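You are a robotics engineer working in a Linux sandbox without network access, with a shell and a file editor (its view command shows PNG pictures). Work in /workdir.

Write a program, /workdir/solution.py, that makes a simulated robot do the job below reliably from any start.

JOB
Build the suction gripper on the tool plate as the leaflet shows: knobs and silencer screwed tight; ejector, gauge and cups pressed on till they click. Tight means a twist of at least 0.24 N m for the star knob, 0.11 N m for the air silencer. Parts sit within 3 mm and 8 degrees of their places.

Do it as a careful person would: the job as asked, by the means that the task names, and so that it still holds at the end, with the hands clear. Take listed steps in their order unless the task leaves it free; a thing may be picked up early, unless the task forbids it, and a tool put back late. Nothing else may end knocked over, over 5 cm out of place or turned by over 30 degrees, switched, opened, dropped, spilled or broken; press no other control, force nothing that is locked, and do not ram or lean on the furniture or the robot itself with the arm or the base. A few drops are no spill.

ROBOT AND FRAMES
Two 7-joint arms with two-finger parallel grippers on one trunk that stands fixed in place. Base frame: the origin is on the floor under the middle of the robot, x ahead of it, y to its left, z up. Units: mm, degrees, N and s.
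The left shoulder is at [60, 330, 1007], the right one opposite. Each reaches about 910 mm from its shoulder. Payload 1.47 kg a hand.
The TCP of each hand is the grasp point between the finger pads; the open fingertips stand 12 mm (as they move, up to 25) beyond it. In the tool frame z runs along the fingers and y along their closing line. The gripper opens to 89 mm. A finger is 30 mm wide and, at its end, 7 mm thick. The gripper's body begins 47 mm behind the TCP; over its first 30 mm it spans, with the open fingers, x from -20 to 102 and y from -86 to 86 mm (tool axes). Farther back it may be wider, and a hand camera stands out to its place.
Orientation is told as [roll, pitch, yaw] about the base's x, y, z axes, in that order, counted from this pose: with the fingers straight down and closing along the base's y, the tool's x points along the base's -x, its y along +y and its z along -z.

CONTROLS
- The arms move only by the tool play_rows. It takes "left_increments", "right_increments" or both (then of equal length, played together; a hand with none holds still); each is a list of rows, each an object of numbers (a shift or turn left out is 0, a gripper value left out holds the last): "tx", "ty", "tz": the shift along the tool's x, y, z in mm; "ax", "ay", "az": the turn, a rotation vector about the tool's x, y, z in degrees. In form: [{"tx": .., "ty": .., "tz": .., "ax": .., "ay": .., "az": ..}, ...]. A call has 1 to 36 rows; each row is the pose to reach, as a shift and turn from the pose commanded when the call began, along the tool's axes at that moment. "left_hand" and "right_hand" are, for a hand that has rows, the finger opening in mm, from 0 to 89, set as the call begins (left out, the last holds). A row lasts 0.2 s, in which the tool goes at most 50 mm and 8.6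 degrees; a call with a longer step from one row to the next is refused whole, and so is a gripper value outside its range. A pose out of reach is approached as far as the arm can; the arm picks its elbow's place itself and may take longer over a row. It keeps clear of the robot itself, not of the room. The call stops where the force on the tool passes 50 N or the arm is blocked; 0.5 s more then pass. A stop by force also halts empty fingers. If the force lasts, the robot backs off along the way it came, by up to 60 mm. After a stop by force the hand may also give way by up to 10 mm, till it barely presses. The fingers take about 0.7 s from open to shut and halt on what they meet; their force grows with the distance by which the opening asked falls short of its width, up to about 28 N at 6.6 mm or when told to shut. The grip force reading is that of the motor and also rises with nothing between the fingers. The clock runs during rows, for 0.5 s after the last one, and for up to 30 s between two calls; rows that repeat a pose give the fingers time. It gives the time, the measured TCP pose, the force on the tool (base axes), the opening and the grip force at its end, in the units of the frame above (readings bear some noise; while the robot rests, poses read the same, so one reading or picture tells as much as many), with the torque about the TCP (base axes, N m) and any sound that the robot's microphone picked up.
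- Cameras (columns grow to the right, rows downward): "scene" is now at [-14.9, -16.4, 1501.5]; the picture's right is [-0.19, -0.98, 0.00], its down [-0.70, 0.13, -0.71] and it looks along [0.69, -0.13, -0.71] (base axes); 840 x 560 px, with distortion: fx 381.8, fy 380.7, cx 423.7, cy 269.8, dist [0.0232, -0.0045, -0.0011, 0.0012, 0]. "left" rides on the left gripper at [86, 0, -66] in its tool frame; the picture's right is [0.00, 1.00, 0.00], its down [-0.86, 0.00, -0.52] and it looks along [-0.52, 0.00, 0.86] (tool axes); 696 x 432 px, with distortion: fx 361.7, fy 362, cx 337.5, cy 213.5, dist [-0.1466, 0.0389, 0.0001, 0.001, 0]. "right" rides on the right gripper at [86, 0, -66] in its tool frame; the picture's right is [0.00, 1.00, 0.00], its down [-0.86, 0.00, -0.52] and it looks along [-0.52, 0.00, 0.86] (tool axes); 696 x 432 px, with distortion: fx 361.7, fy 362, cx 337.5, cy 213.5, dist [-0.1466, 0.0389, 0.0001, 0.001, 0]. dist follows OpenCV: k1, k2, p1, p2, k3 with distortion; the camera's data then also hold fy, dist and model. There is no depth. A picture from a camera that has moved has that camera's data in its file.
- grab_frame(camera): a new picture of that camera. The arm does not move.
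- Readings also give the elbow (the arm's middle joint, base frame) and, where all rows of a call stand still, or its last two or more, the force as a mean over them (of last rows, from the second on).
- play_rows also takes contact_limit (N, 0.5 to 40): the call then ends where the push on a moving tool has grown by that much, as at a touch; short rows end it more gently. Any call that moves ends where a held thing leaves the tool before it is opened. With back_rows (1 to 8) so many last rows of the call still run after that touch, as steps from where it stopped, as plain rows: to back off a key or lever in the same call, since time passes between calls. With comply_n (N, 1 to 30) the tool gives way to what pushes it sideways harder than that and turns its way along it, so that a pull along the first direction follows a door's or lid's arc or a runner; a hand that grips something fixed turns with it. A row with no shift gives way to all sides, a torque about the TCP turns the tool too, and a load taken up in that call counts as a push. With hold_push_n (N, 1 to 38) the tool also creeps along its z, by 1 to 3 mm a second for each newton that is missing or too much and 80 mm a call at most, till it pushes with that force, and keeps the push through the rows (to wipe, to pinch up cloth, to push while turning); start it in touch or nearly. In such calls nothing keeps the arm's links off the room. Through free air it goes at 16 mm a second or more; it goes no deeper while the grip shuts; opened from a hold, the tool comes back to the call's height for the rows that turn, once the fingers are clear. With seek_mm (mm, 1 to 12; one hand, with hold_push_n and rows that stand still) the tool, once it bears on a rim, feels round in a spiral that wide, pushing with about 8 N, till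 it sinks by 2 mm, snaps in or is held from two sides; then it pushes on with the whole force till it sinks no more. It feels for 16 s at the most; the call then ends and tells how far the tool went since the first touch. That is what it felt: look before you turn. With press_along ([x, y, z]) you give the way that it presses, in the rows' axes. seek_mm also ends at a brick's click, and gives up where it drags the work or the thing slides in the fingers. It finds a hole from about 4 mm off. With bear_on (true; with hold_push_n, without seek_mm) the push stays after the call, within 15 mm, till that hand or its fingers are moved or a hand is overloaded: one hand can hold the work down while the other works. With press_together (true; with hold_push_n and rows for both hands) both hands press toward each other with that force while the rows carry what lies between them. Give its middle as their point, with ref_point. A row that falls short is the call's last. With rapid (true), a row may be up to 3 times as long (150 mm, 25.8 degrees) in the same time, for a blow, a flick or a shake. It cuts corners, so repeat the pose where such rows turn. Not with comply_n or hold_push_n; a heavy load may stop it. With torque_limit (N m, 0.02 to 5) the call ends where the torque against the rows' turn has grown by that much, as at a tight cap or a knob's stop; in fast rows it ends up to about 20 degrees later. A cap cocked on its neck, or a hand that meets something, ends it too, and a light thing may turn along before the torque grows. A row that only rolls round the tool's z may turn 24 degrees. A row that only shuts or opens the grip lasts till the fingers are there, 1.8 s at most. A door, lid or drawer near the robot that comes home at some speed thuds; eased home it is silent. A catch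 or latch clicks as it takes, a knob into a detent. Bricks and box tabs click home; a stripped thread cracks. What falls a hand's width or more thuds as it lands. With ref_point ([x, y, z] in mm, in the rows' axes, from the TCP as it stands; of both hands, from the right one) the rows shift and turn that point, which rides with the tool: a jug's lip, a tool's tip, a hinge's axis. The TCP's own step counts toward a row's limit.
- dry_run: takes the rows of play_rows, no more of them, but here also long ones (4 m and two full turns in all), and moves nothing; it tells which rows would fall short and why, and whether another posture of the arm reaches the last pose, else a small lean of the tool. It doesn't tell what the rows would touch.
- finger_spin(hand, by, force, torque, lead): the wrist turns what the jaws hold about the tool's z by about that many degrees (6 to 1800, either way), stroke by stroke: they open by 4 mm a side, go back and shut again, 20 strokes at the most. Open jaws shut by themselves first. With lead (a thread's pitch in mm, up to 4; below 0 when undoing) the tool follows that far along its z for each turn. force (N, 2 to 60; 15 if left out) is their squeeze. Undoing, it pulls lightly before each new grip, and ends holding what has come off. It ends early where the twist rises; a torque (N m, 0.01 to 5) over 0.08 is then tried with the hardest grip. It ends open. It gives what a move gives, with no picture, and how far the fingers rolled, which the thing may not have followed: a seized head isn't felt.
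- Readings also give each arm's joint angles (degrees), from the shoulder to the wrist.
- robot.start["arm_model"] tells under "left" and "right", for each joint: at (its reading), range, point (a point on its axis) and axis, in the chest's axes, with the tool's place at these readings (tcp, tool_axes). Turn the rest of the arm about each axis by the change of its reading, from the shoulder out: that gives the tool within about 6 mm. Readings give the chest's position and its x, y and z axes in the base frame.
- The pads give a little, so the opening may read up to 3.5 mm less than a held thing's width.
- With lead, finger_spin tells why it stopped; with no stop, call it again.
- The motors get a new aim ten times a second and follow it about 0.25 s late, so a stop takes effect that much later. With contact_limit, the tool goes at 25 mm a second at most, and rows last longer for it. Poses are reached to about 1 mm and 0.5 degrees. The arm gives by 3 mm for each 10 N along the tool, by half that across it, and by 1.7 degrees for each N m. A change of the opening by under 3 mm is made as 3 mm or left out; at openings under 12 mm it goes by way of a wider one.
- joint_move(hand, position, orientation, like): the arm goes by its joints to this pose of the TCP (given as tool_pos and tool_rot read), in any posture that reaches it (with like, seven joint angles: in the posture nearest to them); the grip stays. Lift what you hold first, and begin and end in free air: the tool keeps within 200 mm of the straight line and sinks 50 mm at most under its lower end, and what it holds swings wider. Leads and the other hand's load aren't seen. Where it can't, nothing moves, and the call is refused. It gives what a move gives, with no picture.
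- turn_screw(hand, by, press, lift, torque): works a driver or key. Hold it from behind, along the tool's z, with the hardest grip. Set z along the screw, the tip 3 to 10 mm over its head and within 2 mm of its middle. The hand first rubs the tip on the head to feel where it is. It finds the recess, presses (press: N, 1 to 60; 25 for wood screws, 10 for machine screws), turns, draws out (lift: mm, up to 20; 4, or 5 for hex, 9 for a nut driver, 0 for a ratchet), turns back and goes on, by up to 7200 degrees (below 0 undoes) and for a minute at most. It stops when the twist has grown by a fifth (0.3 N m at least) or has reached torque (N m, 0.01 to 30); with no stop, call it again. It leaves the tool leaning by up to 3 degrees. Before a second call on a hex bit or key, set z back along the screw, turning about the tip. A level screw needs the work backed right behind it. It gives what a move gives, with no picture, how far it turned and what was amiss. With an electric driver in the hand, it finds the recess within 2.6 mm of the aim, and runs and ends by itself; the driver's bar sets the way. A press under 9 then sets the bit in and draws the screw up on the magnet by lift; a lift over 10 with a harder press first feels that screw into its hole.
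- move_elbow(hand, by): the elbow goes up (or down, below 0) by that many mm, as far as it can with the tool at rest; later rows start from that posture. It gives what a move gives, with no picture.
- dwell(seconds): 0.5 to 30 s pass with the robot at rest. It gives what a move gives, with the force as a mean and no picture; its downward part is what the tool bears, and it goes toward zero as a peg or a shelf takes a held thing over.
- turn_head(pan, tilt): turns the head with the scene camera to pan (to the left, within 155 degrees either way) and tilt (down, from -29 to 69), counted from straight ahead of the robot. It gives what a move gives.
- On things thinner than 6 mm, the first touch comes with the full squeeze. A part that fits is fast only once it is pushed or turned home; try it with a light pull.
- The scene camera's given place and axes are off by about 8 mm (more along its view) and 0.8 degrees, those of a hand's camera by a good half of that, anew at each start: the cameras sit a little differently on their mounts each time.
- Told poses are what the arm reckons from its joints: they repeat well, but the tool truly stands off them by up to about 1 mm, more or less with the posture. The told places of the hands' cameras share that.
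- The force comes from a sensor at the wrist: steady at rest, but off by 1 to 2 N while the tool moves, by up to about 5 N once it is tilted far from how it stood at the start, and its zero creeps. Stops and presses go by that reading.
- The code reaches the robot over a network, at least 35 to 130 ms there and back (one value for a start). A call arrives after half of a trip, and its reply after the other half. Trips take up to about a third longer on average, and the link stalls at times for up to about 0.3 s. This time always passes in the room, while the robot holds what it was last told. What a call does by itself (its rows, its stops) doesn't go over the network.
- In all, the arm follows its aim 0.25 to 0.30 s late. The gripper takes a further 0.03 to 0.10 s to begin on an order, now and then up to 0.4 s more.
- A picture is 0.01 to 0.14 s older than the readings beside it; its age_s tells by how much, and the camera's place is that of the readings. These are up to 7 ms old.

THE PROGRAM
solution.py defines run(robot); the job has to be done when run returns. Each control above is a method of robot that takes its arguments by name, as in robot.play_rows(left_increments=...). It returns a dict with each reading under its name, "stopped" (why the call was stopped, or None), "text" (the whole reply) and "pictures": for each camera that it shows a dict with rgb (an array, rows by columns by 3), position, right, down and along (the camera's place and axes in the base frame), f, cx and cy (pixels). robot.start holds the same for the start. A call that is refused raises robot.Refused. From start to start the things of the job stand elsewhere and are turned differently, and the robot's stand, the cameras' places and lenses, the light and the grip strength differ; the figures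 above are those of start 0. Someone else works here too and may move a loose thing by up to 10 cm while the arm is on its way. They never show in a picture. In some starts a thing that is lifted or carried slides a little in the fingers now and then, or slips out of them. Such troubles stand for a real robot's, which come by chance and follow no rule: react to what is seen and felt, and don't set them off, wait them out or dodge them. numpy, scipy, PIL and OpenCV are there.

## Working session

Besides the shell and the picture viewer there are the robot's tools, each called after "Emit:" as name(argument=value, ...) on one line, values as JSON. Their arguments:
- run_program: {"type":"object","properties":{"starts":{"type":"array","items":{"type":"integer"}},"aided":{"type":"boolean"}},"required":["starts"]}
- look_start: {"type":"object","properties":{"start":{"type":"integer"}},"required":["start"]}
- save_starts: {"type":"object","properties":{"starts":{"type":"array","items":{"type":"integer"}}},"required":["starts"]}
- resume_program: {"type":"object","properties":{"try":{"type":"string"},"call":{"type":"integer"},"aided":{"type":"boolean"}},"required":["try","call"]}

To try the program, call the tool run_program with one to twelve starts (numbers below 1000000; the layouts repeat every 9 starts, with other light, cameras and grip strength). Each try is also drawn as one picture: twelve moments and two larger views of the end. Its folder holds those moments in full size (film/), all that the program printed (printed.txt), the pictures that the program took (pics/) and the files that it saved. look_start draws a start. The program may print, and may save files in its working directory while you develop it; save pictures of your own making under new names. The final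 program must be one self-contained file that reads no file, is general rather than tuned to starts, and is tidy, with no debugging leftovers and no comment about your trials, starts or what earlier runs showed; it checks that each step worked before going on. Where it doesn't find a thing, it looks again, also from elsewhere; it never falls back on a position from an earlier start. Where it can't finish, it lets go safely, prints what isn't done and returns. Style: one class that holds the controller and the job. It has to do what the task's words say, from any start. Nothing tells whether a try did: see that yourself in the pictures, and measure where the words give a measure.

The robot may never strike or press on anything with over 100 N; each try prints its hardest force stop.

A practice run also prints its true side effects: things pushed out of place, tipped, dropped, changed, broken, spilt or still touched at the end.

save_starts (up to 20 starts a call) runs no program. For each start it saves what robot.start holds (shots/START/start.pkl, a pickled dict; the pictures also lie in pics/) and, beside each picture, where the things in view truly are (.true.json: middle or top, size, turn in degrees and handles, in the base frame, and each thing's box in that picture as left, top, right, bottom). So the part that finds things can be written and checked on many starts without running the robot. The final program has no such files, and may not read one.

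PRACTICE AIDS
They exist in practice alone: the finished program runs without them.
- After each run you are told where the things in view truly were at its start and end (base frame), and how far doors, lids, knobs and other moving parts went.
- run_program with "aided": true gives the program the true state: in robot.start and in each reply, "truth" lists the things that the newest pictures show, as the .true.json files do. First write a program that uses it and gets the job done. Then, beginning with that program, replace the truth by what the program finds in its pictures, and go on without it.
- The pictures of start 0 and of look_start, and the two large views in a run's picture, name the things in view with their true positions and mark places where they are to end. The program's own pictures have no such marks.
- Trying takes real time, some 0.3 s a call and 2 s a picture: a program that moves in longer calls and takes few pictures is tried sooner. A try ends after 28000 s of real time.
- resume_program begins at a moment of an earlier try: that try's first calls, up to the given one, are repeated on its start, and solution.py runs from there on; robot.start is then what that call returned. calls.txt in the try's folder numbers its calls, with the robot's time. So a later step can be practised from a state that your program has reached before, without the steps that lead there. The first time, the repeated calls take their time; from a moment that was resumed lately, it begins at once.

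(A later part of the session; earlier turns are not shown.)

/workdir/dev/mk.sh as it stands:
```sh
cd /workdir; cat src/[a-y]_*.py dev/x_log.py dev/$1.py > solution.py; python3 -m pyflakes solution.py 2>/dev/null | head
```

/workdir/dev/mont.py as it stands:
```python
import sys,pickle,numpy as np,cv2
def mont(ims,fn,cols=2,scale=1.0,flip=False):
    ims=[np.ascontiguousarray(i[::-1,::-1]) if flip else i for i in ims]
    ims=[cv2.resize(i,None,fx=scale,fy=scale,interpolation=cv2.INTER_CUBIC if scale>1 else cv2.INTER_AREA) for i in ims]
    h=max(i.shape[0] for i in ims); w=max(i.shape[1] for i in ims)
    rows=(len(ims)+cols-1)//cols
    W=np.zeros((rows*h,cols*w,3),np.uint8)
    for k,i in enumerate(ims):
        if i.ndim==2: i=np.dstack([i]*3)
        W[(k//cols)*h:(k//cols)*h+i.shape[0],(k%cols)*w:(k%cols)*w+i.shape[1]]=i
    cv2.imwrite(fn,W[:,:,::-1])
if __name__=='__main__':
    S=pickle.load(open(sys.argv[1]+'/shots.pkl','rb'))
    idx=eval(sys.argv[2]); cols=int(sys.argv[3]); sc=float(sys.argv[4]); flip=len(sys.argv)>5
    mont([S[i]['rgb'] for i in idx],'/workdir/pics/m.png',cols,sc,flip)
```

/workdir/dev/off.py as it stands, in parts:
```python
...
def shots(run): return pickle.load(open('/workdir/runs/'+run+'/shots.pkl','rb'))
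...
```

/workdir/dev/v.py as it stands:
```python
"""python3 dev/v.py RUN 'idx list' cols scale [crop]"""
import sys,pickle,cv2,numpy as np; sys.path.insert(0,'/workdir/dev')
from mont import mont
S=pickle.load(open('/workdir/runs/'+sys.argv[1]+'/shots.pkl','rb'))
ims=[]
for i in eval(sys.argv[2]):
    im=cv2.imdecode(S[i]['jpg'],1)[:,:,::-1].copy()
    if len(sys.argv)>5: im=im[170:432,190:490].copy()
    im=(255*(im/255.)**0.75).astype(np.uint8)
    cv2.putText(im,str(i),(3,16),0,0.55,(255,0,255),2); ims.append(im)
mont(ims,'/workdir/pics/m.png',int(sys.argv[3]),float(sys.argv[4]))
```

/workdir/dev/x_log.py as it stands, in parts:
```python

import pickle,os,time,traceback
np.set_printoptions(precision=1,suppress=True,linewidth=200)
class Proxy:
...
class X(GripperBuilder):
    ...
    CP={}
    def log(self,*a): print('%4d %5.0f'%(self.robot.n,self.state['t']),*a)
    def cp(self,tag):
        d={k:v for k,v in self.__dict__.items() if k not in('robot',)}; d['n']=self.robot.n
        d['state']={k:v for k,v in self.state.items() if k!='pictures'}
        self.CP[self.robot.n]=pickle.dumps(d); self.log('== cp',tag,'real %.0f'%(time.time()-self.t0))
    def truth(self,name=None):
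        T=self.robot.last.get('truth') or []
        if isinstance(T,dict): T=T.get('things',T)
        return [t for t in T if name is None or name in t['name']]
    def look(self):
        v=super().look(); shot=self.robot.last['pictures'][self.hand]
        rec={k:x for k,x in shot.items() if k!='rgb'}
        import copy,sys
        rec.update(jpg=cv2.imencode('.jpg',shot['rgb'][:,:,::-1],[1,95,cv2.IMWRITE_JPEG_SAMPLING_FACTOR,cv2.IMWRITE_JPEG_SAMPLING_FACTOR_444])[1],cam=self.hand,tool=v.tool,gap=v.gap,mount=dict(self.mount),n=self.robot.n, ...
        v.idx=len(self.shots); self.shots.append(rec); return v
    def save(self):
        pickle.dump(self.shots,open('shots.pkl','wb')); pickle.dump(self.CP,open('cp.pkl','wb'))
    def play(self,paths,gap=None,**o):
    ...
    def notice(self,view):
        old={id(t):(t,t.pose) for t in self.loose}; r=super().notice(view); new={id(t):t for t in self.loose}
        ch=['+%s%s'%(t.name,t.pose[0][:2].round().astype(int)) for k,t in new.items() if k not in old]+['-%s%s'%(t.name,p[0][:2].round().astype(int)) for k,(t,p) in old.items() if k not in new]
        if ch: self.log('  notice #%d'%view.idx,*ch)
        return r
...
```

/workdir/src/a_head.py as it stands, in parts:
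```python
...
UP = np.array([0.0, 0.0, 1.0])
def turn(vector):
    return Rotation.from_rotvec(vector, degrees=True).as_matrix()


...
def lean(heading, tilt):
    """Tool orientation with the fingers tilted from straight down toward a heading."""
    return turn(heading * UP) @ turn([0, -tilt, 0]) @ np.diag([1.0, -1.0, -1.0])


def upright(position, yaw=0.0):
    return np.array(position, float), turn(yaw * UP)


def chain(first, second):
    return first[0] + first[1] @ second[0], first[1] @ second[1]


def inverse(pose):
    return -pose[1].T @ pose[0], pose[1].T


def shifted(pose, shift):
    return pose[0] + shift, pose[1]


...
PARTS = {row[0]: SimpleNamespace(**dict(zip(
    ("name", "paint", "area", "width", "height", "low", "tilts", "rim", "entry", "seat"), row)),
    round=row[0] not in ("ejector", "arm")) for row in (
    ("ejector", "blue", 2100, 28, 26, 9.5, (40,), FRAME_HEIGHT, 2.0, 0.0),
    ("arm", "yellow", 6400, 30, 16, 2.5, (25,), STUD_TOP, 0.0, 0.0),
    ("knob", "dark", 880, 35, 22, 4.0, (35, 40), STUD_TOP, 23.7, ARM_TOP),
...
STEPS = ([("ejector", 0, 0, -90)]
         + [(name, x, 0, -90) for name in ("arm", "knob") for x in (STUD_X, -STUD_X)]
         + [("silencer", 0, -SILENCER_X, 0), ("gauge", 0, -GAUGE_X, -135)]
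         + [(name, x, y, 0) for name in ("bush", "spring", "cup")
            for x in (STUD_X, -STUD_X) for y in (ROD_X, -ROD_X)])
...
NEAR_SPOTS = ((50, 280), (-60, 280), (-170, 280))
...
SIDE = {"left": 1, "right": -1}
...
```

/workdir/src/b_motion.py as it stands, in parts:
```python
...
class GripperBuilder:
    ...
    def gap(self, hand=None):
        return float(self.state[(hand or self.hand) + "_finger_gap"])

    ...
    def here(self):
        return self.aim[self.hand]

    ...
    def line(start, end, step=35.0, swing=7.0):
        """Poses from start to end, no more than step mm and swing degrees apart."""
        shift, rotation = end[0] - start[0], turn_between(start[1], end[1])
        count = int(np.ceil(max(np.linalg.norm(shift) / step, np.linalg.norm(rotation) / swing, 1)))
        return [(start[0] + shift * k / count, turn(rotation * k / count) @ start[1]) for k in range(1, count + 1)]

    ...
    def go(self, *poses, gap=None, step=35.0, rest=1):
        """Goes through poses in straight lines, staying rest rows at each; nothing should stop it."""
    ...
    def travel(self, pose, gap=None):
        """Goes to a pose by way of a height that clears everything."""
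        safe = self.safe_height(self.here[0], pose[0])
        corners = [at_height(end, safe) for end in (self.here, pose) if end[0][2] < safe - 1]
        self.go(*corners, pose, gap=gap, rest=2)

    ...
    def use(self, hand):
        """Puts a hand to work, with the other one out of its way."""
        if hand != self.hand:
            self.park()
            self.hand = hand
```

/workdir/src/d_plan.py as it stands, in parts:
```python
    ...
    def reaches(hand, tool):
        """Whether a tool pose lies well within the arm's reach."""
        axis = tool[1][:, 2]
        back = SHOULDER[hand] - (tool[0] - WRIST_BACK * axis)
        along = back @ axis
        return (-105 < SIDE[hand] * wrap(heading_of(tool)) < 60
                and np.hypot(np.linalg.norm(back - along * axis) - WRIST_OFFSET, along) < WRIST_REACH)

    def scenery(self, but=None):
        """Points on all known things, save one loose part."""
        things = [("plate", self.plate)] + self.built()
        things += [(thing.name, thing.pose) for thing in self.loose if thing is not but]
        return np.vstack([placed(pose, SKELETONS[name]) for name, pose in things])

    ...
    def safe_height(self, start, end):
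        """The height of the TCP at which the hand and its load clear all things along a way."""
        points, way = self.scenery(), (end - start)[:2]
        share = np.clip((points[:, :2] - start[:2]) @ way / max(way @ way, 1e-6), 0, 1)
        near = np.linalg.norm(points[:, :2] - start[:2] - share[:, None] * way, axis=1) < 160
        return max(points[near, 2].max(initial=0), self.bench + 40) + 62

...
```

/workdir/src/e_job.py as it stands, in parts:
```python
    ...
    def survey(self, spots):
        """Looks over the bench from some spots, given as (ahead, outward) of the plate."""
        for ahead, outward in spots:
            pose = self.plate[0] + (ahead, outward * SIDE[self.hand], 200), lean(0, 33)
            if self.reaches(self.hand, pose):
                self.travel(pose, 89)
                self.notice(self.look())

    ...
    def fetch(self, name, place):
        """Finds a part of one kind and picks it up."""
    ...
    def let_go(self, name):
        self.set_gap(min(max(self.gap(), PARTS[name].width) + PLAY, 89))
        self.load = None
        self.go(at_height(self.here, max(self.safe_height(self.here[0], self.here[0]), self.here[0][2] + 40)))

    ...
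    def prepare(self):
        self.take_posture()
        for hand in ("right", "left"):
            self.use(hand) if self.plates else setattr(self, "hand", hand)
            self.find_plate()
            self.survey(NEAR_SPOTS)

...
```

View /workdir/start0/pics/000_scene.png

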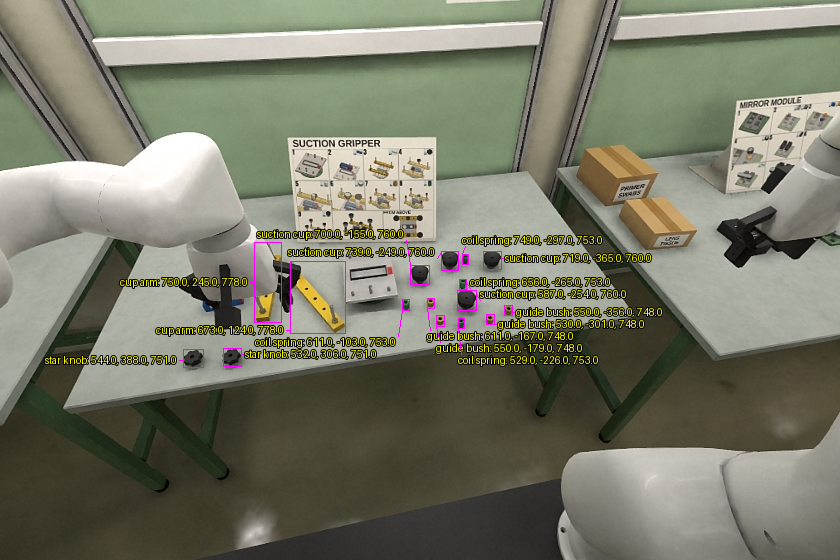

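```bash
cd /workdir; cat runs/022_start3/printed.txt | cut -c1-190 | head -150
```

```text
  11    20 cal right 5 0.22 (708.7 -20.8 784.5 y-0 t0)
  13    23   notice #5 +cup[ 703 -335] +cup[ 734 -236] +cup[ 785 -345]
  15    26   notice #6 +bush[ 587 -188] +bush[ 676 -455] +cup[ 737 -156]
  17    28   notice #7 +bush[ 511 -282] +bush[ 533 -188] +spring[ 518 -382] +spring[ 531 -237] +spring[ 675 -185]
  28    45 cal left 5 0.21 (710.2 -19.5 785.5 y-0 t0)
  30    48   notice #13 +arm[736 249] +gauge[860 345] +silencer[764 339]
  32    51   notice #14 +knob[545 236]
  34    54   notice #15 +arm[702 125] +ejector[704 393] +knob[565 421]
  34    54 == cp 0 real 49
  34    54 STEP 0 ejector [0. 0. 0.]
  34    54   pick ejector (703.5 392.7 740.5 y-74 t0) hd -74 tilt 40 room 26.0 
  47    72    load #18 [0.1 0.1 0. ] sup 0.90/171 gap 27.9 
  50    78    load #19 [ 0.2 -0.2  0. ] sup 0.95/170 gap 27.9 
  50    78    measure #19 [-0.4 -0.2  0. ] 0.0  hd -91
  55    84      free [ 0.4 -0.   1.9] F [-1.1  0.2  5.5] gap 27.9
  60    91    ! ['heard: snap']
  68   101    press 9/1.8 14/1.8 17/1.7 21/1.2 24/0.4 rise 0.4
  70   103 == cp 1 real 90
  70   103 STEP 1 arm [70.  0.  0.]
  70   103   pick arm (735.7 248.3 740.4 y9 t0) hd 9 tilt 25 room 29.2 
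  80   118    load #22 [0.1 0.4 0. ] sup 1.00/150 gap 30.0  true [ 0.2 -0.1 36.9] tilt 0
  83   125    load #23 [-0.1 -0.1  0. ] sup 0.99/151 gap 30.0  true [-0.5  0.  36. ] tilt 0
  83   125    measure #23 [ 0.4 -0.7  0. ] 0.2  hd -90
  88   132      touch [ 0.   0.  11.2] F [-0.6  0.1 -2. ] gap 30.0
  90   135      touch [-0.4 -0.4 11.4] F [-0.8  0.4 -1.7] gap 30.0
  92   138      touch [-0.2 -0.2 11.3] F [-0.9  0.3 -1.5] gap 30.0
  94   141      touch [-0.2 -0.2 11.9] F [-0.3  0.2 -1.6] gap 30.0
  96   144      touch [-0.1 -0.4 11.5] F [-0.5  0.  -1.5] gap 30.0
  98   147      touch [ 0.7 -0.4 12.3] F [-0.6  0.1 -1.8] gap 30.0
 100   150      touch [-0.8 -0.5 12.4] F [-0.6  0.1 -1.9] gap 30.0
Trouble: the arm did not find its way in
 102   158      touch [ 95.6 268.4 -44.3] F [ 0.8  0.4 -2.3] gap 30.0
 104   161 == cp 1 real 141
 104   161 STEP 1 arm [70.  0.  0.]
 104   161   pick arm (735.6 249.2 741.1 y9 t0) hd 9 tilt 25 room 29.5 
 117   175    load #26 [-0.3  0.4  0. ] sup 1.00/151 gap 30.0  true [ 0.1 -0.7 36.9] tilt 0
 120   182    load #27 [-0.1 -0.   0. ] sup 0.98/152 gap 30.0  true [-0.4 -0.4 37.4] tilt 0
 120   182    measure #27 [ 0.2 -0.6  0. ] 0.1  hd -90
 125   190      free [ 0.3 -0.1  0.6] F [-3.8  2.5  3.2] gap 30.0
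 129   197    measure #28 [-0.2  0.1  0. ] 0.0  hd -25
 133   204    measure #29 [ 0.2 -0.1  0. ] -0.1  hd 25
 142   220      touch [array([777.5,  78.6, 855.2]), array([ 776.2, -119.2,  853.7])] [[-0.6, 0.3, -0.9], [-0.8, -0.8, 0.0]]
 144   223      touch [array([776.7,  78.6, 853.5]), array([ 776.9, -119.3,  852.5])] [[0.9, 0.7, -2.1], [-0.2, -0.7, -1.9]]
 146   226      touch [array([778.7,  78.3, 855.4]), array([ 775.4, -119.3,  854. ])] [[-0.1, 0.4, -0.4], [0.2, -0.6, 0.5]]
 148   229      touch [array([775.2,  78.8, 855.8]), array([ 778.7, -119. ,  854.4])] [[0.9, -0.1, -0.1], [-0.8, -0.4, 0.4]]
 150   232      touch [array([779.7,  78.7, 856.1]), array([ 774. , -119.2,  854.2])] [[-0.6, 0.5, -0.3], [0.2, -0.6, 0.1]]
 152   235      touch [array([772.9,  77.8, 856.8]), array([ 779.8, -119.8,  854.6])] [[-0.7, 0.2, 0.6], [-0.2, -0.2, 0.1]]
 154   238      touch [array([782.1,  77.9, 856.9]), array([ 772.5, -119.9,  854.4])] [[0.2, -0.2, -0.1], [0.0, -0.5, 0.4]]
Trouble: the arm did not find its way in
 158   244 == cp 1 real 208
 158   244 STEP 1 arm [70.  0.  0.]
 158   244   pick arm (701.9 125.4 740.4 y12 t0) hd 12 tilt 25 room 15.8 
 172   263    load #32 [-0.2  0.5  0. ] sup 1.00/150 gap 30.0  true [ 0.1 -1.  36.9] tilt 0
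 174   268    ! ['stopped in row 11 (left hand): the held thing left the tool; the commanded pose is now the measured one']
Trouble: a move was stopped in row 11 (left hand): the held thing left the tool
 176   270 == cp 1 real 228
 176   270 STEP 1 arm [70.  0.  0.]
 180   275   notice #34 +arm[691  93]
 182   278   pick arm (691.0 93.1 740.5 y9 t0) hd 9 tilt 25 room 0.4 
 192   292    load #38 [-0.2  0.3  0. ] sup 0.95/152 gap 30.0  true [-0.4 -0.9 37.1] tilt 0
 194   296    ! ['stopped in row 10 (left hand): the held thing left the tool; the commanded pose is now the measured one']
Trouble: a move was stopped in row 10 (left hand): the held thing left the tool
Traceback (most recent call last):
  File "solution.py", line 1198, in run
    j.prepare(); j.build(); j.log('DONE real %.0f'%(time.time()-j.t0))
                 ~~~~~~~^^
  File "solution.py", line 1113, in build
    raise Trouble("gave up")
<run_path>.Trouble: gave up
```

```bash
cd /workdir; for s in 2 4; do echo "#### $s"; grep -v "screw\|== cp" runs/022_start$s/printed.txt | awk '/STEP 1 /,/STEP 5 /' | cut -c1-170; done
```

```text
#### 2
  70   100 STEP 1 arm [70.  0.  0.]
  70   100   pick arm (666.3 236.6 739.7 y2 t0) hd 2 tilt 25 room 19.1 
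  82   117    load #22 [ 0.2 -0.2  0. ] sup 1.00/147 gap 30.0  true [-0.5  0.8 37.3] tilt 0
  85   124    load #23 [-0.1 -0.  -0. ] sup 1.00/147 gap 30.0  true [ 0.4  0.4 37.5] tilt 0
  85   124    measure #23 [ 0.3 -0.5  0. ] 0.0  hd -90
  87   127      touch [-0.6 -0.1 10.4] F [ 0.3  0.7 -3.4] gap 30.0
  89   131      touch [-0.8 -0.1  0.6] F [ 0.6  0.1 -1.8] gap 30.0
  93   138    measure #24 [-0.2 -0.4  0. ] 0.2  hd -25
  97   144    measure #25 [-0.4 -0.1  0. ] -0.0  hd 25
 106   160      free [array([777.3,  78.6, 843.7]), array([ 776.4, -118.5,  843.2])] [[-1.5, 1.2, 3.7], [-3.2, -1.0, 3.0]]
 108   164 STEP 2 arm [-70.   0.   0.]
 108   164   pick arm (671.8 155.0 739.8 y14 t0) hd 14 tilt 25 room 35.2 
 122   183    load #28 [ 0.2 -0.2  0. ] sup 0.99/145 gap 30.0  true [-0.7  0.8 37.3] tilt 0
 125   190    load #29 [0. 0. 0.] sup 0.60/144 gap 30.0  true [ 0.5  0.6 34.3] tilt 0
 125   190    measure #29 [ 0.1 -0.1  0. ] 0.0  hd -90
 130   198      touch [-0.5  0.1  3.8] F [-0.7  0.5 -1.5] gap 30.0
 132   200      touch [-0.4  0.1  3.7] F [ 0.6  0.  -1.3] gap 30.0
 134   202      touch [-0.4  0.2  3.7] F [-0.3  0.6 -1.5] gap 30.0
 136   205      touch [-0.4  0.2  3.7] F [-0.2  0.6 -1.4] gap 30.0
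 138   207      touch [-0.4  0.2  3.7] F [ 0.   0.2 -1.4] gap 30.0
 140   209      touch [-0.4  0.1  3.7] F [-0.4  0.2 -1.8] gap 30.0
 142   212      touch [-0.5 -0.2  3.7] F [-0.4  0.4 -2.4] gap 30.0
Trouble: the arm did not slide home
 144   220      touch [ 30.1 176.  -41.3] F [-0.4  0.8 -2.5] gap 30.0
 146   223 STEP 2 arm [-70.   0.   0.]
 146   223   pick arm (671.6 155.3 740.7 y14 t0) hd 14 tilt 25 room 35.3 
 157   235    load #32 [ 0.9 -0.  -0. ] sup 1.00/145 gap 30.0  true [-0.2  0.1 37.3] tilt 0
 160   242    load #33 [-0.1 -0.  -0. ] sup 1.00/145 gap 30.0  true [-0.5  0.7 36.6] tilt 0
 160   242    measure #33 [ 0.4 -0.4  0. ] 0.0  hd -90
 165   249      touch [-0.3 -0.2 10.8] F [-1.3  0.5 -2.8] gap 30.0
 167   252      touch [-0.5 -0.2 11.5] F [-2.2  1.1 -2.3] gap 30.0
 169   255      touch [-0.6 -0.1  1. ] F [-0.9  1.  -3. ] gap 30.0
 171   258 STEP 3 knob [70.  0. 16.]
 171   258   pick knob (541.5 354.8 740.1 y-11 t0) hd 2 tilt 40 room 33.1 
 184   276    load #36 [-0.1 -0.1  0. ] sup 0.88/116 gap 34.6  true [-0.3  0.6 10.4] tilt 1
 187   284    load #37 [ 0. -0.  0.] sup 0.78/116 gap 34.6  true [-0.4  0.7 10.8] tilt 1
 187   284    measure #37 [ 0.2 -0.6  0. ] 0.2  hd 13
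 190   288      touch [-0.1  0.2  7.3] F [0.1 0.3 0.6] gap 34.6
 286   524 STEP 4 knob [-70.   0.  16.]
 286   524   pick knob (626.9 320.3 740.3 y35 t0) hd -3 tilt 35 room 48.7 
 299   541    load #40 [ 0.1 -0.2  0. ] sup 0.77/116 gap 34.6  true [-1.   0.4 10.7] tilt 1
 302   547    load #41 [-0. -0.  0.] sup 0.81/116 gap 34.6  true [-1.1  0.5 10.9] tilt 1
 302   547    measure #41 [ 0.2 -0.1  0. ] -0.0  hd 8
 305   551      touch [0.  0.1 7.8] F [-0.1  0.2  1.1] gap 34.6
 398   780 STEP 5 silencer [  0. -25.  26.]
#### 4
  77   107 STEP 1 arm [70.  0.  0.]
  77   107   pick arm (829.2 246.7 739.8 y5 t0) hd 5 tilt 25 room 31.7 
  90   124    load #22 [0.3 0.4 0. ] sup 0.99/149 gap 30.0  true [-0.7 -0.9 36.7] tilt 0
  93   130    load #23 [-0. -0.  0.] sup 0.99/147 gap 30.0  true [-0.6  0.1 36.7] tilt 0
  93   130    measure #23 [ 0.9 -0.4  0. ] 0.2  hd -90
  98   137      touch [-0.4 -0.2 10.3] F [-0.1  1.2 -3.6] gap 30.0
 100   140      touch [-0.4 -0.2 11.6] F [-0.4  1.1 -2.9] gap 30.0
 102   142      touch [-0.5 -0.3 11.2] F [-0.5  0.6 -3. ] gap 30.0
 104   145      touch [-0.6 -0.7 12.2] F [ 0.   0.9 -2.6] gap 30.0
 106   148      touch [ 0.   0.2 11.6] F [-0.1  0.2 -3.6] gap 30.0
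 108   150      touch [ 0.1  0.8 12.7] F [ 0.1  0.2 -2. ] gap 30.0
 110   153      touch [ 0.5  0.6 12.2] F [ 0.2  0.9 -2.8] gap 30.0
Trouble: the arm did not find its way in
 112   160      touch [186.1 266.6 -43.9] F [-0.3  0.1 -2.2] gap 30.0
 114   163 STEP 1 arm [70.  0.  0.]
 114   163   pick arm (828.5 246.8 741.3 y5 t0) hd 5 tilt 25 room 33.5 
 127   177    load #26 [0.  0.4 0. ] sup 0.99/145 gap 30.0  true [-1.  -0.5 36.9] tilt 0
 130   184    load #27 [-0. -0. -0.] sup 1.00/145 gap 30.0  true [-0.6  0.2 36.9] tilt 0
 130   184    measure #27 [ 0.8 -0.5  0. ] 0.1  hd -90
 135   190      touch [ 0.  -0.2 11.2] F [ 0.2  1.1 -2.6] gap 30.0
 137   193      touch [ 0.1 -0.4 11.5] F [ 0.2  1.3 -2.7] gap 30.0
 139   196      touch [ 0.  -0.7 11.6] F [ 0.2  1.4 -2.6] gap 30.0
 141   198      touch [ 0.4 -0.7 12.2] F [ 0.4  0.9 -2.6] gap 30.0
 143   201      touch [ 0.2 -0.6 12.3] F [ 0.4  0.8 -2.5] gap 30.0
 145   204      touch [ 0.1 -0.7 12.4] F [ 0.3  0.9 -3. ] gap 30.0
 147   206      touch [ 0.2 -0.8 12.1] F [ 0.4  0.9 -2.9] gap 30.0
Trouble: the arm did not find its way in
 149   214      touch [187.1 265.8 -43.9] F [ 0.4  0.4 -1.9] gap 30.0
 151   217 STEP 1 arm [70.  0.  0.]
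 151   217   pick arm (827.9 246.4 741.1 y5 t0) hd 5 tilt 25 room 33.5 
 164   231    load #30 [-0.2  0.4  0. ] sup 0.98/145 gap 30.0  true [-0.7 -1.  37. ] tilt 0
 167   237    load #31 [-0. -0.  0.] sup 1.00/145 gap 30.0  true [-0.5 -0.4 36.8] tilt 0
 167   237    measure #31 [ 0.7 -0.6  0. ] 0.1  hd -90
 170   242      touch [-0.3  0.2 10. ] F [ 0.3  1.3 -3.6] gap 30.0
 172   244      touch [-0.2  0.2  0.1] F [ 0.7  0.7 -3.1] gap 30.0
 176   251    measure #32 [-0.3 -0.1  0. ] 0.3  hd -25
 179   256    measure #33 [-0.  -0.2  0. ] 0.0  hd 25
 188   272      free [array([778.5,  79.1, 843.7]), array([ 776.7, -117.8,  842.6])] [[-1.2, 0.7, 2.5], [-2.3, -1.2, 2.9]]
 190   275 STEP 2 arm [-70.   0.   0.]
 190   275   pick arm (732.0 144.4 739.4 y-4 t0) hd -4 tilt 25 room -2.0 
 204   292    load #36 [0.1 0.3 0. ] sup 0.99/148 gap 30.0  true [-0.6 -0.6 37. ] tilt 0
 207   299    load #37 [-0.1 -0.   0. ] sup 1.00/148 gap 30.0  true [-0.9 -0.3 37.4] tilt 0
 207   299    measure #37 [ 0.4 -0.6  0. ] 0.2  hd -90
 210   304      touch [-0.1  0.1 10.1] F [ 0.6  0.6 -3.7] gap 30.0
 212   307      touch [ 0.1  0.3 11.4] F [ 0.7  0.5 -2.6] gap 30.0
 214   310      touch [-0.1 -0.  11.1] F [ 0.6  0.8 -2.7] gap 30.0
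 216   312      touch [-0.   0.1 11.8] F [ 0.3  0.8 -2.6] gap 30.0
 218   315      touch [ 0.3  0.3 10.5] F [ 0.4  0.6 -3.1] gap 30.0
 220   318      touch [-0.   0.2 12.3] F [ 0.3  0.3 -1.9] gap 30.0
 222   321      touch [ 0.2  0.6 12. ] F [ 1.1  0.3 -2.8] gap 30.0
Trouble: the arm did not find its way in
 224   329      touch [ 91.  165.1 -44.1] F [ 0.4  0.1 -1.5] gap 30.0
 226   332 STEP 2 arm [-70.   0.   0.]
 226   332   pick arm (732.5 145.1 741.0 y-4 t0) hd -4 tilt 25 room -1.6 
 239   345    load #40 [-0.1  0.4  0. ] sup 0.99/145 gap 30.0  true [-1.3 -0.6 37.1] tilt 0
 242   352    load #41 [-0.  0.  0.] sup 1.00/145 gap 30.0  true [-1.1  0.  37.3] tilt 0
 242   352    measure #41 [ 0.4 -0.7  0. ] 0.1  hd -90
 245   357      free [0.1 0.3 0.4] F [-1.5  1.3  1.8] gap 30.0
 247   360 STEP 3 knob [70.  0. 16.]
 247   360   pick knob (594.4 269.8 740.1 y-19 t0) hd -6 tilt 40 room 28.6 
 260   377    load #44 [-0.   0.4 -0. ] sup 0.86/113 gap 34.9  true [-0.4 -1.4 10.5] tilt 1
 263   384    load #45 [-0.  -0.1  0. ] sup 0.79/113 gap 34.9  true [-0.7  0.1 10.6] tilt 1
 263   384    measure #45 [-0.2 -0.2  0. ] -0.0  hd 13
 265   386      touch [ 0.1 -0.3  8.1] F [0.2 0.1 0.1] gap 34.9
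 363   640 STEP 4 knob [-70.   0.  16.]
 363   640   pick knob (521.3 332.9 740.1 y-3 t0) hd 10 tilt 35 room 414.9 
 378   660   PICK FAILED None 43.5
 378   660   pick knob (521.4 332.6 740.2 y-3 t0) hd 10 tilt 35 room 414.9 
 380   662   notice #48 +knob[547 271] -knob[521 333]
 380   662   PICK FAILED None 88.8
 380   662   pick knob (546.5 270.8 740.2 y-3 t0) hd -16 tilt 35 room 92.3 
 393   676    load #51 [0.2 0.4 0. ] sup 0.72/109 gap 34.4  true [-0.9 -0.9 10.8] tilt 0
 396   682    load #52 [ 0.1 -0.1  0. ] sup 0.72/109 gap 34.4  true [-1.2 -0.5 10.9] tilt 0
 396   682    measure #52 [ 0.  -0.4  0. ] -0.1  hd 8
 401   688      touch [-0.5  0.2  7.9] F [ 0.5 -0.3 -0.1] gap 34.4
 500   918 STEP 5 silencer [  0. -25.  26.]
```

```bash
cd /workdir; sed -n 812,822p runs/022_start1/calls.txt | cut -c1-400; sed -n 172,177p runs/022_start3/calls.txt | cut -c1-400; sed -n 192,197p runs/022_start3/calls.txt | cut -c1-400; python3 - <<'E'
import sys; sys.path.insert(0,'dev')
from off import *
S=shots('022_start1')
for i in (92,93,101,102,103):
    print(i,S[i]['by'],S[i]['cam'],S[i]['tool'][0],[t for t in S[i]['truth'] if 'cup' in t['name'] and 'suction' in t['name'] and t['centre'][2]<800])
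E
python3 dev/v.py 022_start1 "[92,93,102,103]" 2 1
```

```text
812 1409.0 s play_rows
813 1410.8 s play_rows
814 1411.0 s grab_frame
815 1412.2 s play_rows
816 1413.6 s play_rows
817 1415.0 s play_rows
818 1416.3 s play_rows
819 1418.3 s play_rows
820 1418.4 s grab_frame
821 1419.8 s play_rows
822 1421.2 s play_rows
172 263.2 s grab_frame
173 264.6 s play_rows
174 267.5 s play_rows
175 269.0 s play_rows
176 270.2 s play_rows
177 272.7 s play_rows
192 291.9 s grab_frame
193 293.2 s play_rows
194 295.9 s play_rows
195 297.3 s play_rows
196 298.6 s play_rows
92 pick_up right [ 728.5 -355.5  781.3] [{'name': 'suction cup', 'centre': [717.0, -162.0, 760.0], 'size': [45.0, 45.0, 40.0], 'yaw': 63.0, 'tilt': 0, 'foot_top_z': [740.0, 780.0]}, {'name': 'suction cup', 'centre': [735.0, -250.0, 760.0], 'size': [45.0, 45.0, 40.0], 'yaw': 101.0, 'tilt': 0, 'foot_top_z': [740.0, 780.0]}, {'name': 'suction cup', 'centre': [735.0, -355.0, 760.0], 'size': [45.0, 45.0, 40.0], 'yaw': 100.0, 'tilt': 1, 'foot_top_z': [740.0, 780.0]}]
93 pick_up right [ 709.2 -254.8  922.8] [{'name': 'suction cup', 'centre': [717.0, -162.0, 760.0], 'size': [45.0, 45.0, 40.0], 'yaw': 63.0, 'tilt': 0, 'foot_top_z': [740.0, 780.0]}, {'name': 'suction cup', 'centre': [735.0, -250.0, 760.0], 'size': [45.0, 45.0, 40.0], 'yaw': 101.0, 'tilt': 0, 'foot_top_z': [740.0, 780.0]}, {'name': 'suction cup', 'centre': [630.0, -356.0, 761.0], 'size': [45.0, 45.0, 40.0], 'yaw': 92.0, 'tilt': 87, 'foot_top_z': [734.0, 789.0]}]
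101 survey right [ 760.  -300.4  985.9] [{'name': 'suction cup', 'centre': [630.0, -356.0, 761.0], 'size': [45.0, 45.0, 40.0], 'yaw': 92.0, 'tilt': 87, 'foot_top_z': [734.0, 789.0]}]
102 survey right [ 650.  -300.   985.6] [{'name': 'suction cup', 'centre': [630.0, -356.0, 761.0], 'size': [45.0, 45.0, 40.0], 'yaw': 92.0, 'tilt': 87, 'foot_top_z': [734.0, 789.0]}]
103 survey right [ 539.9 -300.6  985.5] [{'name': 'suction cup', 'centre': [630.0, -356.0, 761.0], 'size': [45.0, 45.0, 40.0], 'yaw': 92.0, 'tilt': 87, 'foot_top_z': [734.0, 789.0]}]
```

View /workdir/pics/m.png

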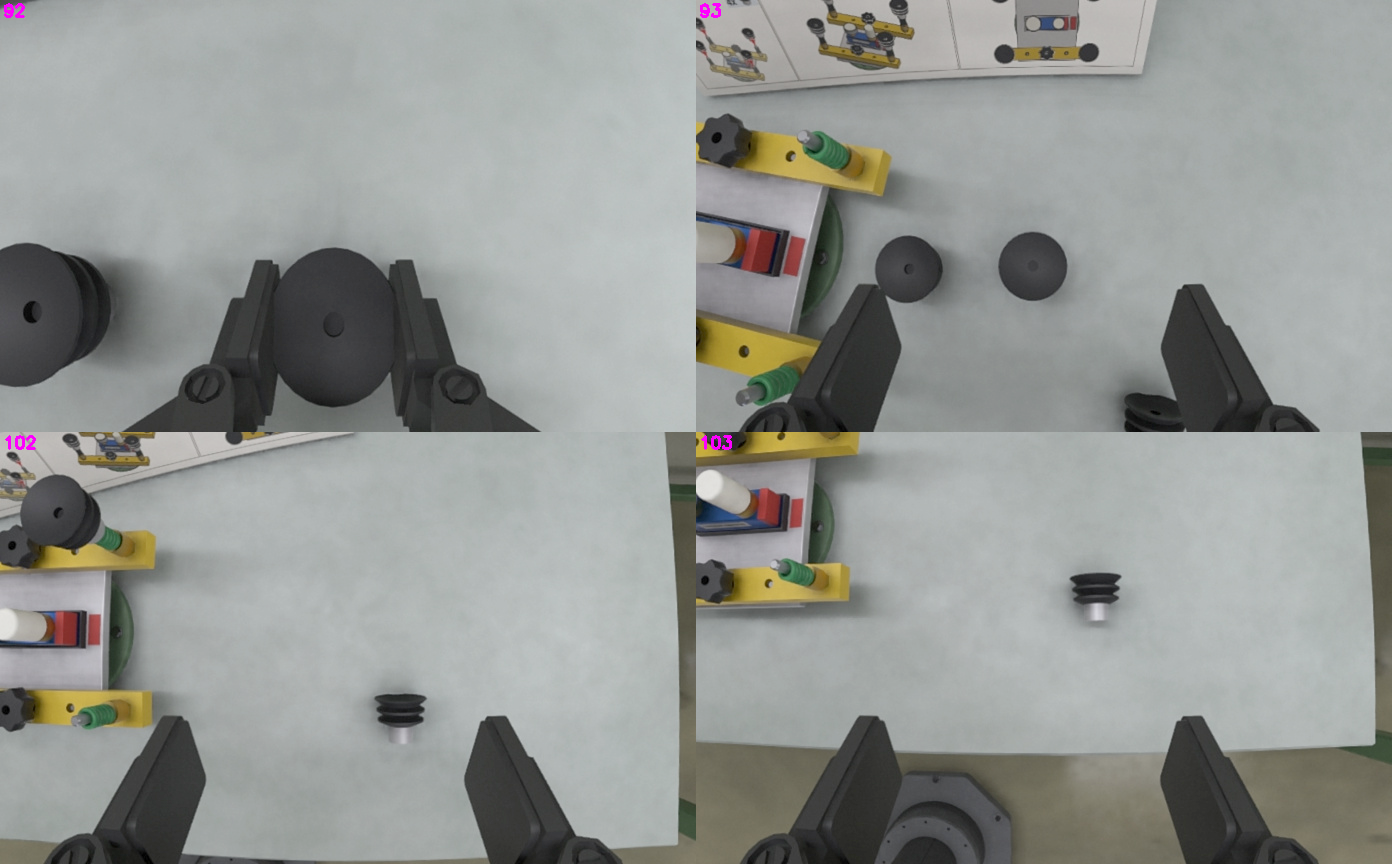

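```bash
cd /workdir; python3 - <<'E'
import sys; sys.path.insert(0,'dev')
from off import *
S=shots('022_start3')
for i in range(30,len(S)):
    print(i,S[i]['by'],S[i]['cam'],S[i]['tool'][0],[t for t in S[i]['truth'] if 'arm' in t['name']])
E
ls runs/022_start3/film runs/022_start3/pics | head -40
```

```text
30 pick_up left [684.1 120.5 885. ] [{'name': 'cup arm', 'centre': [702.0, 125.0, 778.0], 'size': [230.0, 30.0, 75.0], 'yaw': 12.0, 'tilt': 0, 'foot_top_z': [740.0, 815.0]}, {'name': 'cup arm', 'centre': [781.0, -22.0, 831.0], 'size': [230.0, 30.0, 75.0], 'yaw': -91.0, 'tilt': 4, 'foot_top_z': [785.0, 877.0]}]
31 pick_up left [702.9 125.3 816.5] [{'name': 'cup arm', 'centre': [702.0, 125.0, 778.0], 'size': [230.0, 30.0, 75.0], 'yaw': 12.0, 'tilt': 0, 'foot_top_z': [740.0, 815.0]}, {'name': 'cup arm', 'centre': [781.0, -22.0, 831.0], 'size': [230.0, 30.0, 75.0], 'yaw': -91.0, 'tilt': 4, 'foot_top_z': [785.0, 877.0]}]
32 pick_up left [702.6 125.8 772. ] [{'name': 'cup arm', 'centre': [702.0, 125.0, 778.0], 'size': [230.0, 30.0, 75.0], 'yaw': 12.0, 'tilt': 0, 'foot_top_z': [740.0, 815.0]}, {'name': 'cup arm', 'centre': [781.0, -22.0, 831.0], 'size': [230.0, 30.0, 75.0], 'yaw': -91.0, 'tilt': 4, 'foot_top_z': [785.0, 877.0]}]
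33 survey left [760.4 260.2 985.7] [{'name': 'cup arm', 'centre': [690.0, 93.0, 778.0], 'size': [230.0, 30.0, 75.0], 'yaw': 9.0, 'tilt': 0, 'foot_top_z': [740.0, 815.0]}, {'name': 'cup arm', 'centre': [780.0, -19.0, 823.0], 'size': [230.0, 30.0, 75.0], 'yaw': -90.0, 'tilt': 0, 'foot_top_z': [785.0, 860.0]}]
34 survey left [649.9 260.2 985.1] [{'name': 'cup arm', 'centre': [690.0, 93.0, 778.0], 'size': [230.0, 30.0, 75.0], 'yaw': 9.0, 'tilt': 0, 'foot_top_z': [740.0, 815.0]}, {'name': 'cup arm', 'centre': [780.0, -19.0, 823.0], 'size': [230.0, 30.0, 75.0], 'yaw': -90.0, 'tilt': 0, 'foot_top_z': [785.0, 860.0]}]
35 survey left [540.2 260.  985.6] [{'name': 'cup arm', 'centre': [690.0, 93.0, 778.0], 'size': [230.0, 30.0, 75.0], 'yaw': 9.0, 'tilt': 0, 'foot_top_z': [740.0, 815.0]}, {'name': 'cup arm', 'centre': [780.0, -19.0, 823.0], 'size': [230.0, 30.0, 75.0], 'yaw': -90.0, 'tilt': 0, 'foot_top_z': [785.0, 860.0]}]
36 pick_up left [672.1  90.1 885.3] [{'name': 'cup arm', 'centre': [690.0, 93.0, 778.0], 'size': [230.0, 30.0, 75.0], 'yaw': 9.0, 'tilt': 0, 'foot_top_z': [740.0, 815.0]}, {'name': 'cup arm', 'centre': [780.0, -19.0, 823.0], 'size': [230.0, 30.0, 75.0], 'yaw': -90.0, 'tilt': 0, 'foot_top_z': [785.0, 860.0]}]
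37 pick_up left [692.   94.1 816.3] [{'name': 'cup arm', 'centre': [690.0, 93.0, 778.0], 'size': [230.0, 30.0, 75.0], 'yaw': 9.0, 'tilt': 0, 'foot_top_z': [740.0, 815.0]}, {'name': 'cup arm', 'centre': [780.0, -19.0, 823.0], 'size': [230.0, 30.0, 75.0], 'yaw': -90.0, 'tilt': 0, 'foot_top_z': [785.0, 860.0]}]
38 pick_up left [691.9  93.7 771.3] [{'name': 'cup arm', 'centre': [690.0, 93.0, 778.0], 'size': [230.0, 30.0, 75.0], 'yaw': 9.0, 'tilt': 0, 'foot_top_z': [740.0, 815.0]}, {'name': 'cup arm', 'centre': [780.0, -19.0, 823.0], 'size': [230.0, 30.0, 75.0], 'yaw': -90.0, 'tilt': 0, 'foot_top_z': [785.0, 860.0]}]
runs/022_start3/film:
00_0s.png
01_18s.png
02_42s.png
03_59s.png
04_78s.png
05_94s.png
06_125s.png
07_147s.png
08_174s.png
09_209s.png
10_262s.png
11_299s.png

runs/022_start3/pics:
000_left.json
000_left.png
000_right.json
000_right.png
000_scene.json
000_scene.png
004_right.json
004_right.png
006_right.json
006_right.png
009_right.json
009_right.png
012_right.json
012_right.png
014_right.json
014_right.png
017_right.json
017_right.png
019_right.json
019_right.png
022_right.json
022_right.png
025_left.json
025_left.png
028_left.json
```

View /workdir/runs/022_start3/film.png

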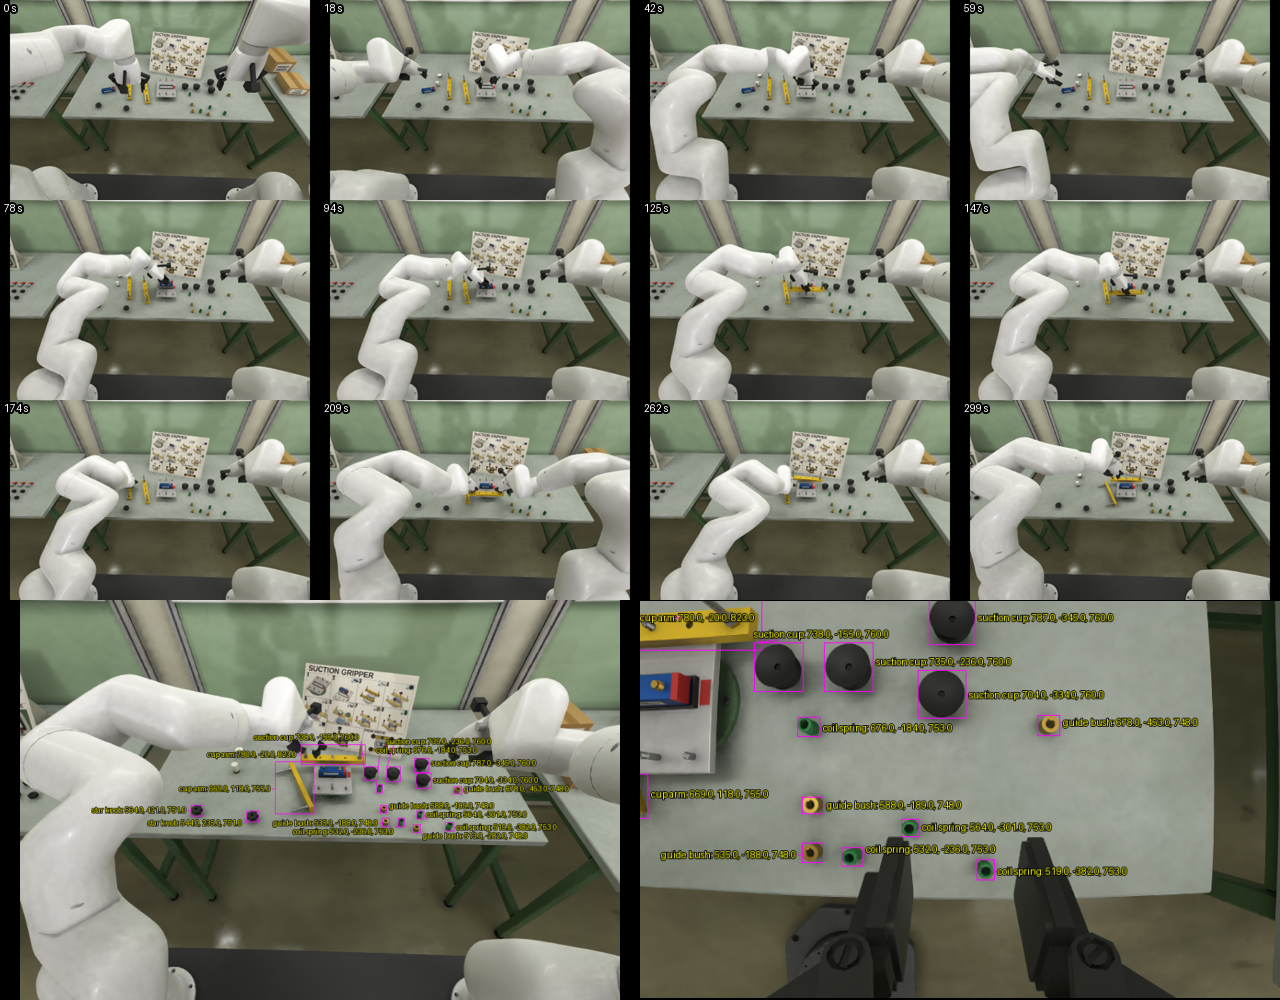

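```bash
cd /workdir; grep -l "seek_mm\|hold_push_n" dev/*.py src_v0/*.py runs/*/solution.py; grep -n "seek_mm\|hold_push_n" dev/*.py | cut -c1-260; grep -i -h "seek\|felt\|sank\|spiral" runs/0*/printed.txt | cut -c1-330 | head -20; python3 - <<'E'
import pickle,glob
f=sorted(glob.glob('shots/*/start.pkl'))[0]
d=pickle.load(open(f,'rb'))
import json
for h in ('left','right'):
    m=d['arm_model'][h]
    print(h, m if not isinstance(m,dict) else {k:v for k,v in m.items()})
E
grep -n -A8 "spring" runs/022_start2/printed.txt | grep -B8 -A3 "Trouble" | cut -c1-170
```

```text
dev/base.py
dev/x2.py
runs/004_start0/solution.py
runs/005_start0/solution.py
runs/005_start5/solution.py
runs/005_start7/solution.py
runs/005_start8/solution.py
runs/006_start0/solution.py
runs/007_start0/solution.py
runs/008_start0/solution.py
runs/009_start0/solution.py
runs/010_start0/solution.py
dev/base.py:35:            if o['stopped'] or np.linalg.norm(s.pos(h)-part[-1][0])>6 or 'hold_push_n' in k:
dev/x2.py:12:            j.play({h:[j.aim[h]]*10},hold_push_n=F,press_along=j.down(h)); j.show(h,'press %d'%F)
left {'at': [39.42, -14.21, -14.06, 122.56, -3.61, 71.31, -153.07], 'range': [[-175.0, 175.0], [-116.0, 118.0], [-175.0, 175.0], [-3.0, 181.0], [-175.0, 175.0], [-95.0, 178.0], [-175.0, 175.0]], 'point': [[60.0, 330.0, 0.0], [60.0, 330.0, 0.0], [4.5, 375.7, 284.0], [50.7, 354.2, 296.5], [364.2, 200.3, 259.8], [364.2, 200.3, 259.8], [431.9, 165.9, 162.8]], 'axis': [[0.0, 0.0, -1.0], [0.635, 0.7725, 0.0], [0.1896, -0.1558, -0.9694], [0.4342, 0.8989, -0.0596], [-0.8443, 0.4291, 0.321], [0.4531, 0.8915, 0.0], [0.0005, -0.0003, 1.0]], 'slides': [False, False, False, False, False, False, False], 'tcp': [431.8, 165.9, 13.0], 'tool_axes': [[-1.0, 0.0002, 0.0005], [0.0002, 1.0, 0.0003], [-0.0005, 0.0003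, -1.0]]}
right {'at': [-9.49, -18.08, -32.47, 110.07, -9.6, 85.39, 140.15], 'range': [[-175.0, 175.0], [-116.0, 118.0], [-175.0, 175.0], [-3.0, 181.0], [-175.0, 175.0], [-95.0, 178.0], [-175.0, 175.0]], 'point': [[60.0, -330.0, 0.0], [60.0, -330.0, 0.0], [-29.7, -315.0, 278.5], [7.2, -349.7, 292.3], [265.5, -582.5, 341.0], [265.5, -582.5, 341.0], [323.9, -631.3, 244.0]], 'axis': [[0.0, 0.0, 1.0], [0.165, 0.9863, 0.0], [-0.3061, 0.0512, 0.9506], [0.6425, 0.7479, 0.1666], [0.7649, -0.6392, -0.0802], [0.6413, 0.7673, 0.0004], [0.0004, 0.0002, -1.0]], 'slides': [False, False, False, False, False, False, False], 'tcp': [324.0, -631.2, 94.2], 'tool_axes': [[-1.0, 0.0006, -0.0004], [0.0006, 1.0, 0.0002], [0.0004, 0.0002, -1.0]]}
141- 680  1231    load #81 [0. 0. 0.] sup 0.56/32 gap 16.3  true [-0.   0.4  9.8] tilt 1
142- 680  1231    measure #81 [-0.1 -0.2  0. ] 0.1  hd 10
143- 685  1240      touch [0.7 0.4 3.7] F [-1.  -0.4  1.3] gap 16.3
144- 687  1242      touch [0.3 0.1 3.7] F [-1.1 -0.1  1.1] gap 16.3
145- 689  1244      touch [0.4 0.2 3.7] F [-1.  -0.3  1.1] gap 16.3
146- 691  1246      touch [0.4 0.1 3.7] F [-1.   0.   1.1] gap 16.3
147- 693  1249      touch [0.5 0.1 3.7] F [-1.   0.   0.9] gap 16.3
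--
150:Trouble: the spring did not slide home
151- 699  1260      touch [ 112.  -258.3  -78.4] F [-1.1 -0.6  0.6] gap 16.3
152- 701  1262 == cp 14 real 964
153: 701  1262 STEP 14 spring [-70. -97.  37.]
```

```bash
cd /workdir; cat > dev/x7.py <<'E'
def run(robot):
    j=X(robot)
    try:
        j.prepare()
        rng=np.random.default_rng(int(abs(robot.start['left_tool_pos'][0])*10))
        order=['knob','knob','gauge','silencer','ejector','arm','cup','cup','cup','bush','bush','spring','spring']
        for name in order:
            try:
                spot=[s for s in STEPS if s[0]==name][-1]
                place=chain(j.plate,upright([spot[1],spot[2],PARTS[name].seat],spot[3]))
                if not any(t.name==name for t in j.loose): continue
                j.fetch(name,place)
                home=j.load.home[0]
                h=rng.choice([55,110])
                j.go(shifted(j.here,(h-(j.here[0][2]-chain(j.load.home,inverse(j.load.grip))[0][2]))*UP))
                # drift toward a free spot and open on the way
                pts=j.scenery(); side=SIDE[j.hand]
                c=[np.array([x,y*side,0.]) for x in range(580,760,20) for y in range(150,420,20)]
                d=[min(np.linalg.norm(pts[:,:2]-p[:2],axis=1).min(),90)-0.1*np.linalg.norm(p[:2]-home[:2]) for p in c]
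                p=c[int(np.argmax(d))]
                if name=='arm': p=home
                j.go(shifted(j.here,np.r_[p[:2]-home[:2],0]))
                way=turn(rng.uniform(0,360)*UP)@[1,0,0]
                g=j.gap(); j.load=None
                j.play({j.hand:j.line(j.here,shifted(j.here,way*40),20)},min(89,PARTS[name].width+10))
                j.log('DROP',name,'h',h,'at',p[:2])
                j.travel((np.r_[p[:2],j.bench+230]-[10,0,0],lean(0,33)),89)
                v=j.look(); 
                T=sorted([t for t in j.truth(name) if 'arm' not in t['name'] or name=='arm'],key=lambda t:np.linalg.norm(np.array(t['centre'][:2])-p[:2]))
                T=[t for t in T if not any(o.name==name and np.linalg.norm(o.pose[0][:2]-t['centre'][:2])<6 for o in j.loose)]
                if T: j.log('   LANDED #%d'%v.idx,name,'h',h,'off',np.array(T[0]['centre'][:2])-p[:2],'z',T[0]['centre'][2],'tilt',T[0]['tilt']); p=np.array(T[0]['centre'])
                else: j.log('   LANDED? #%d'%v.idx,name)
                j.notice(v)
                pose=(np.r_[p[:2],j.bench+120]-[15,0,0],lean(0,33))
                if j.reaches(j.hand,pose) and j.safe_height(pose[0],pose[0])<pose[0][2]+25:
                    j.travel(pose); j.look()
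                    j.go(shifted(pose,60*UP))
            except Trouble as t:
                print('Trouble',t); j.let_go(name)
        for hand in SIDE:
            j.use(hand); j.survey(NEAR_SPOTS)
    except Exception: traceback.print_exc(file=__import__('sys').stdout)
    finally: j.save()
E
sed -i 's/def log(self,\*a): print(/def log(self,*a): print(/' dev/x_log.py
python3 - <<'E'
import re
s=open('/workdir/dev/x_log.py').read()
s=s.replace("    def log(self,*a): print('%4d %5.0f'%(self.robot.n,self.state['t']),*a)\n",
"    def log(self,*a):\n        line=' '.join(str(x) for x in ('%4d %5.0f'%(self.robot.n,self.state['t']),)+a)\n        with open('log.txt','a') as f: f.write(line+'\\n')\n")
s=s.replace("import pickle,os,time,traceback\n","import pickle,os,time,traceback,builtins\ndef print(*a,**k):\n    builtins.print(*a,**k)\n    with open('log.txt','a') as f: builtins.print(*a,file=f)\n")
open('/workdir/dev/x_log.py','w').write(s)
E
sh dev/mk.sh x7
```

```text
(no output)
```

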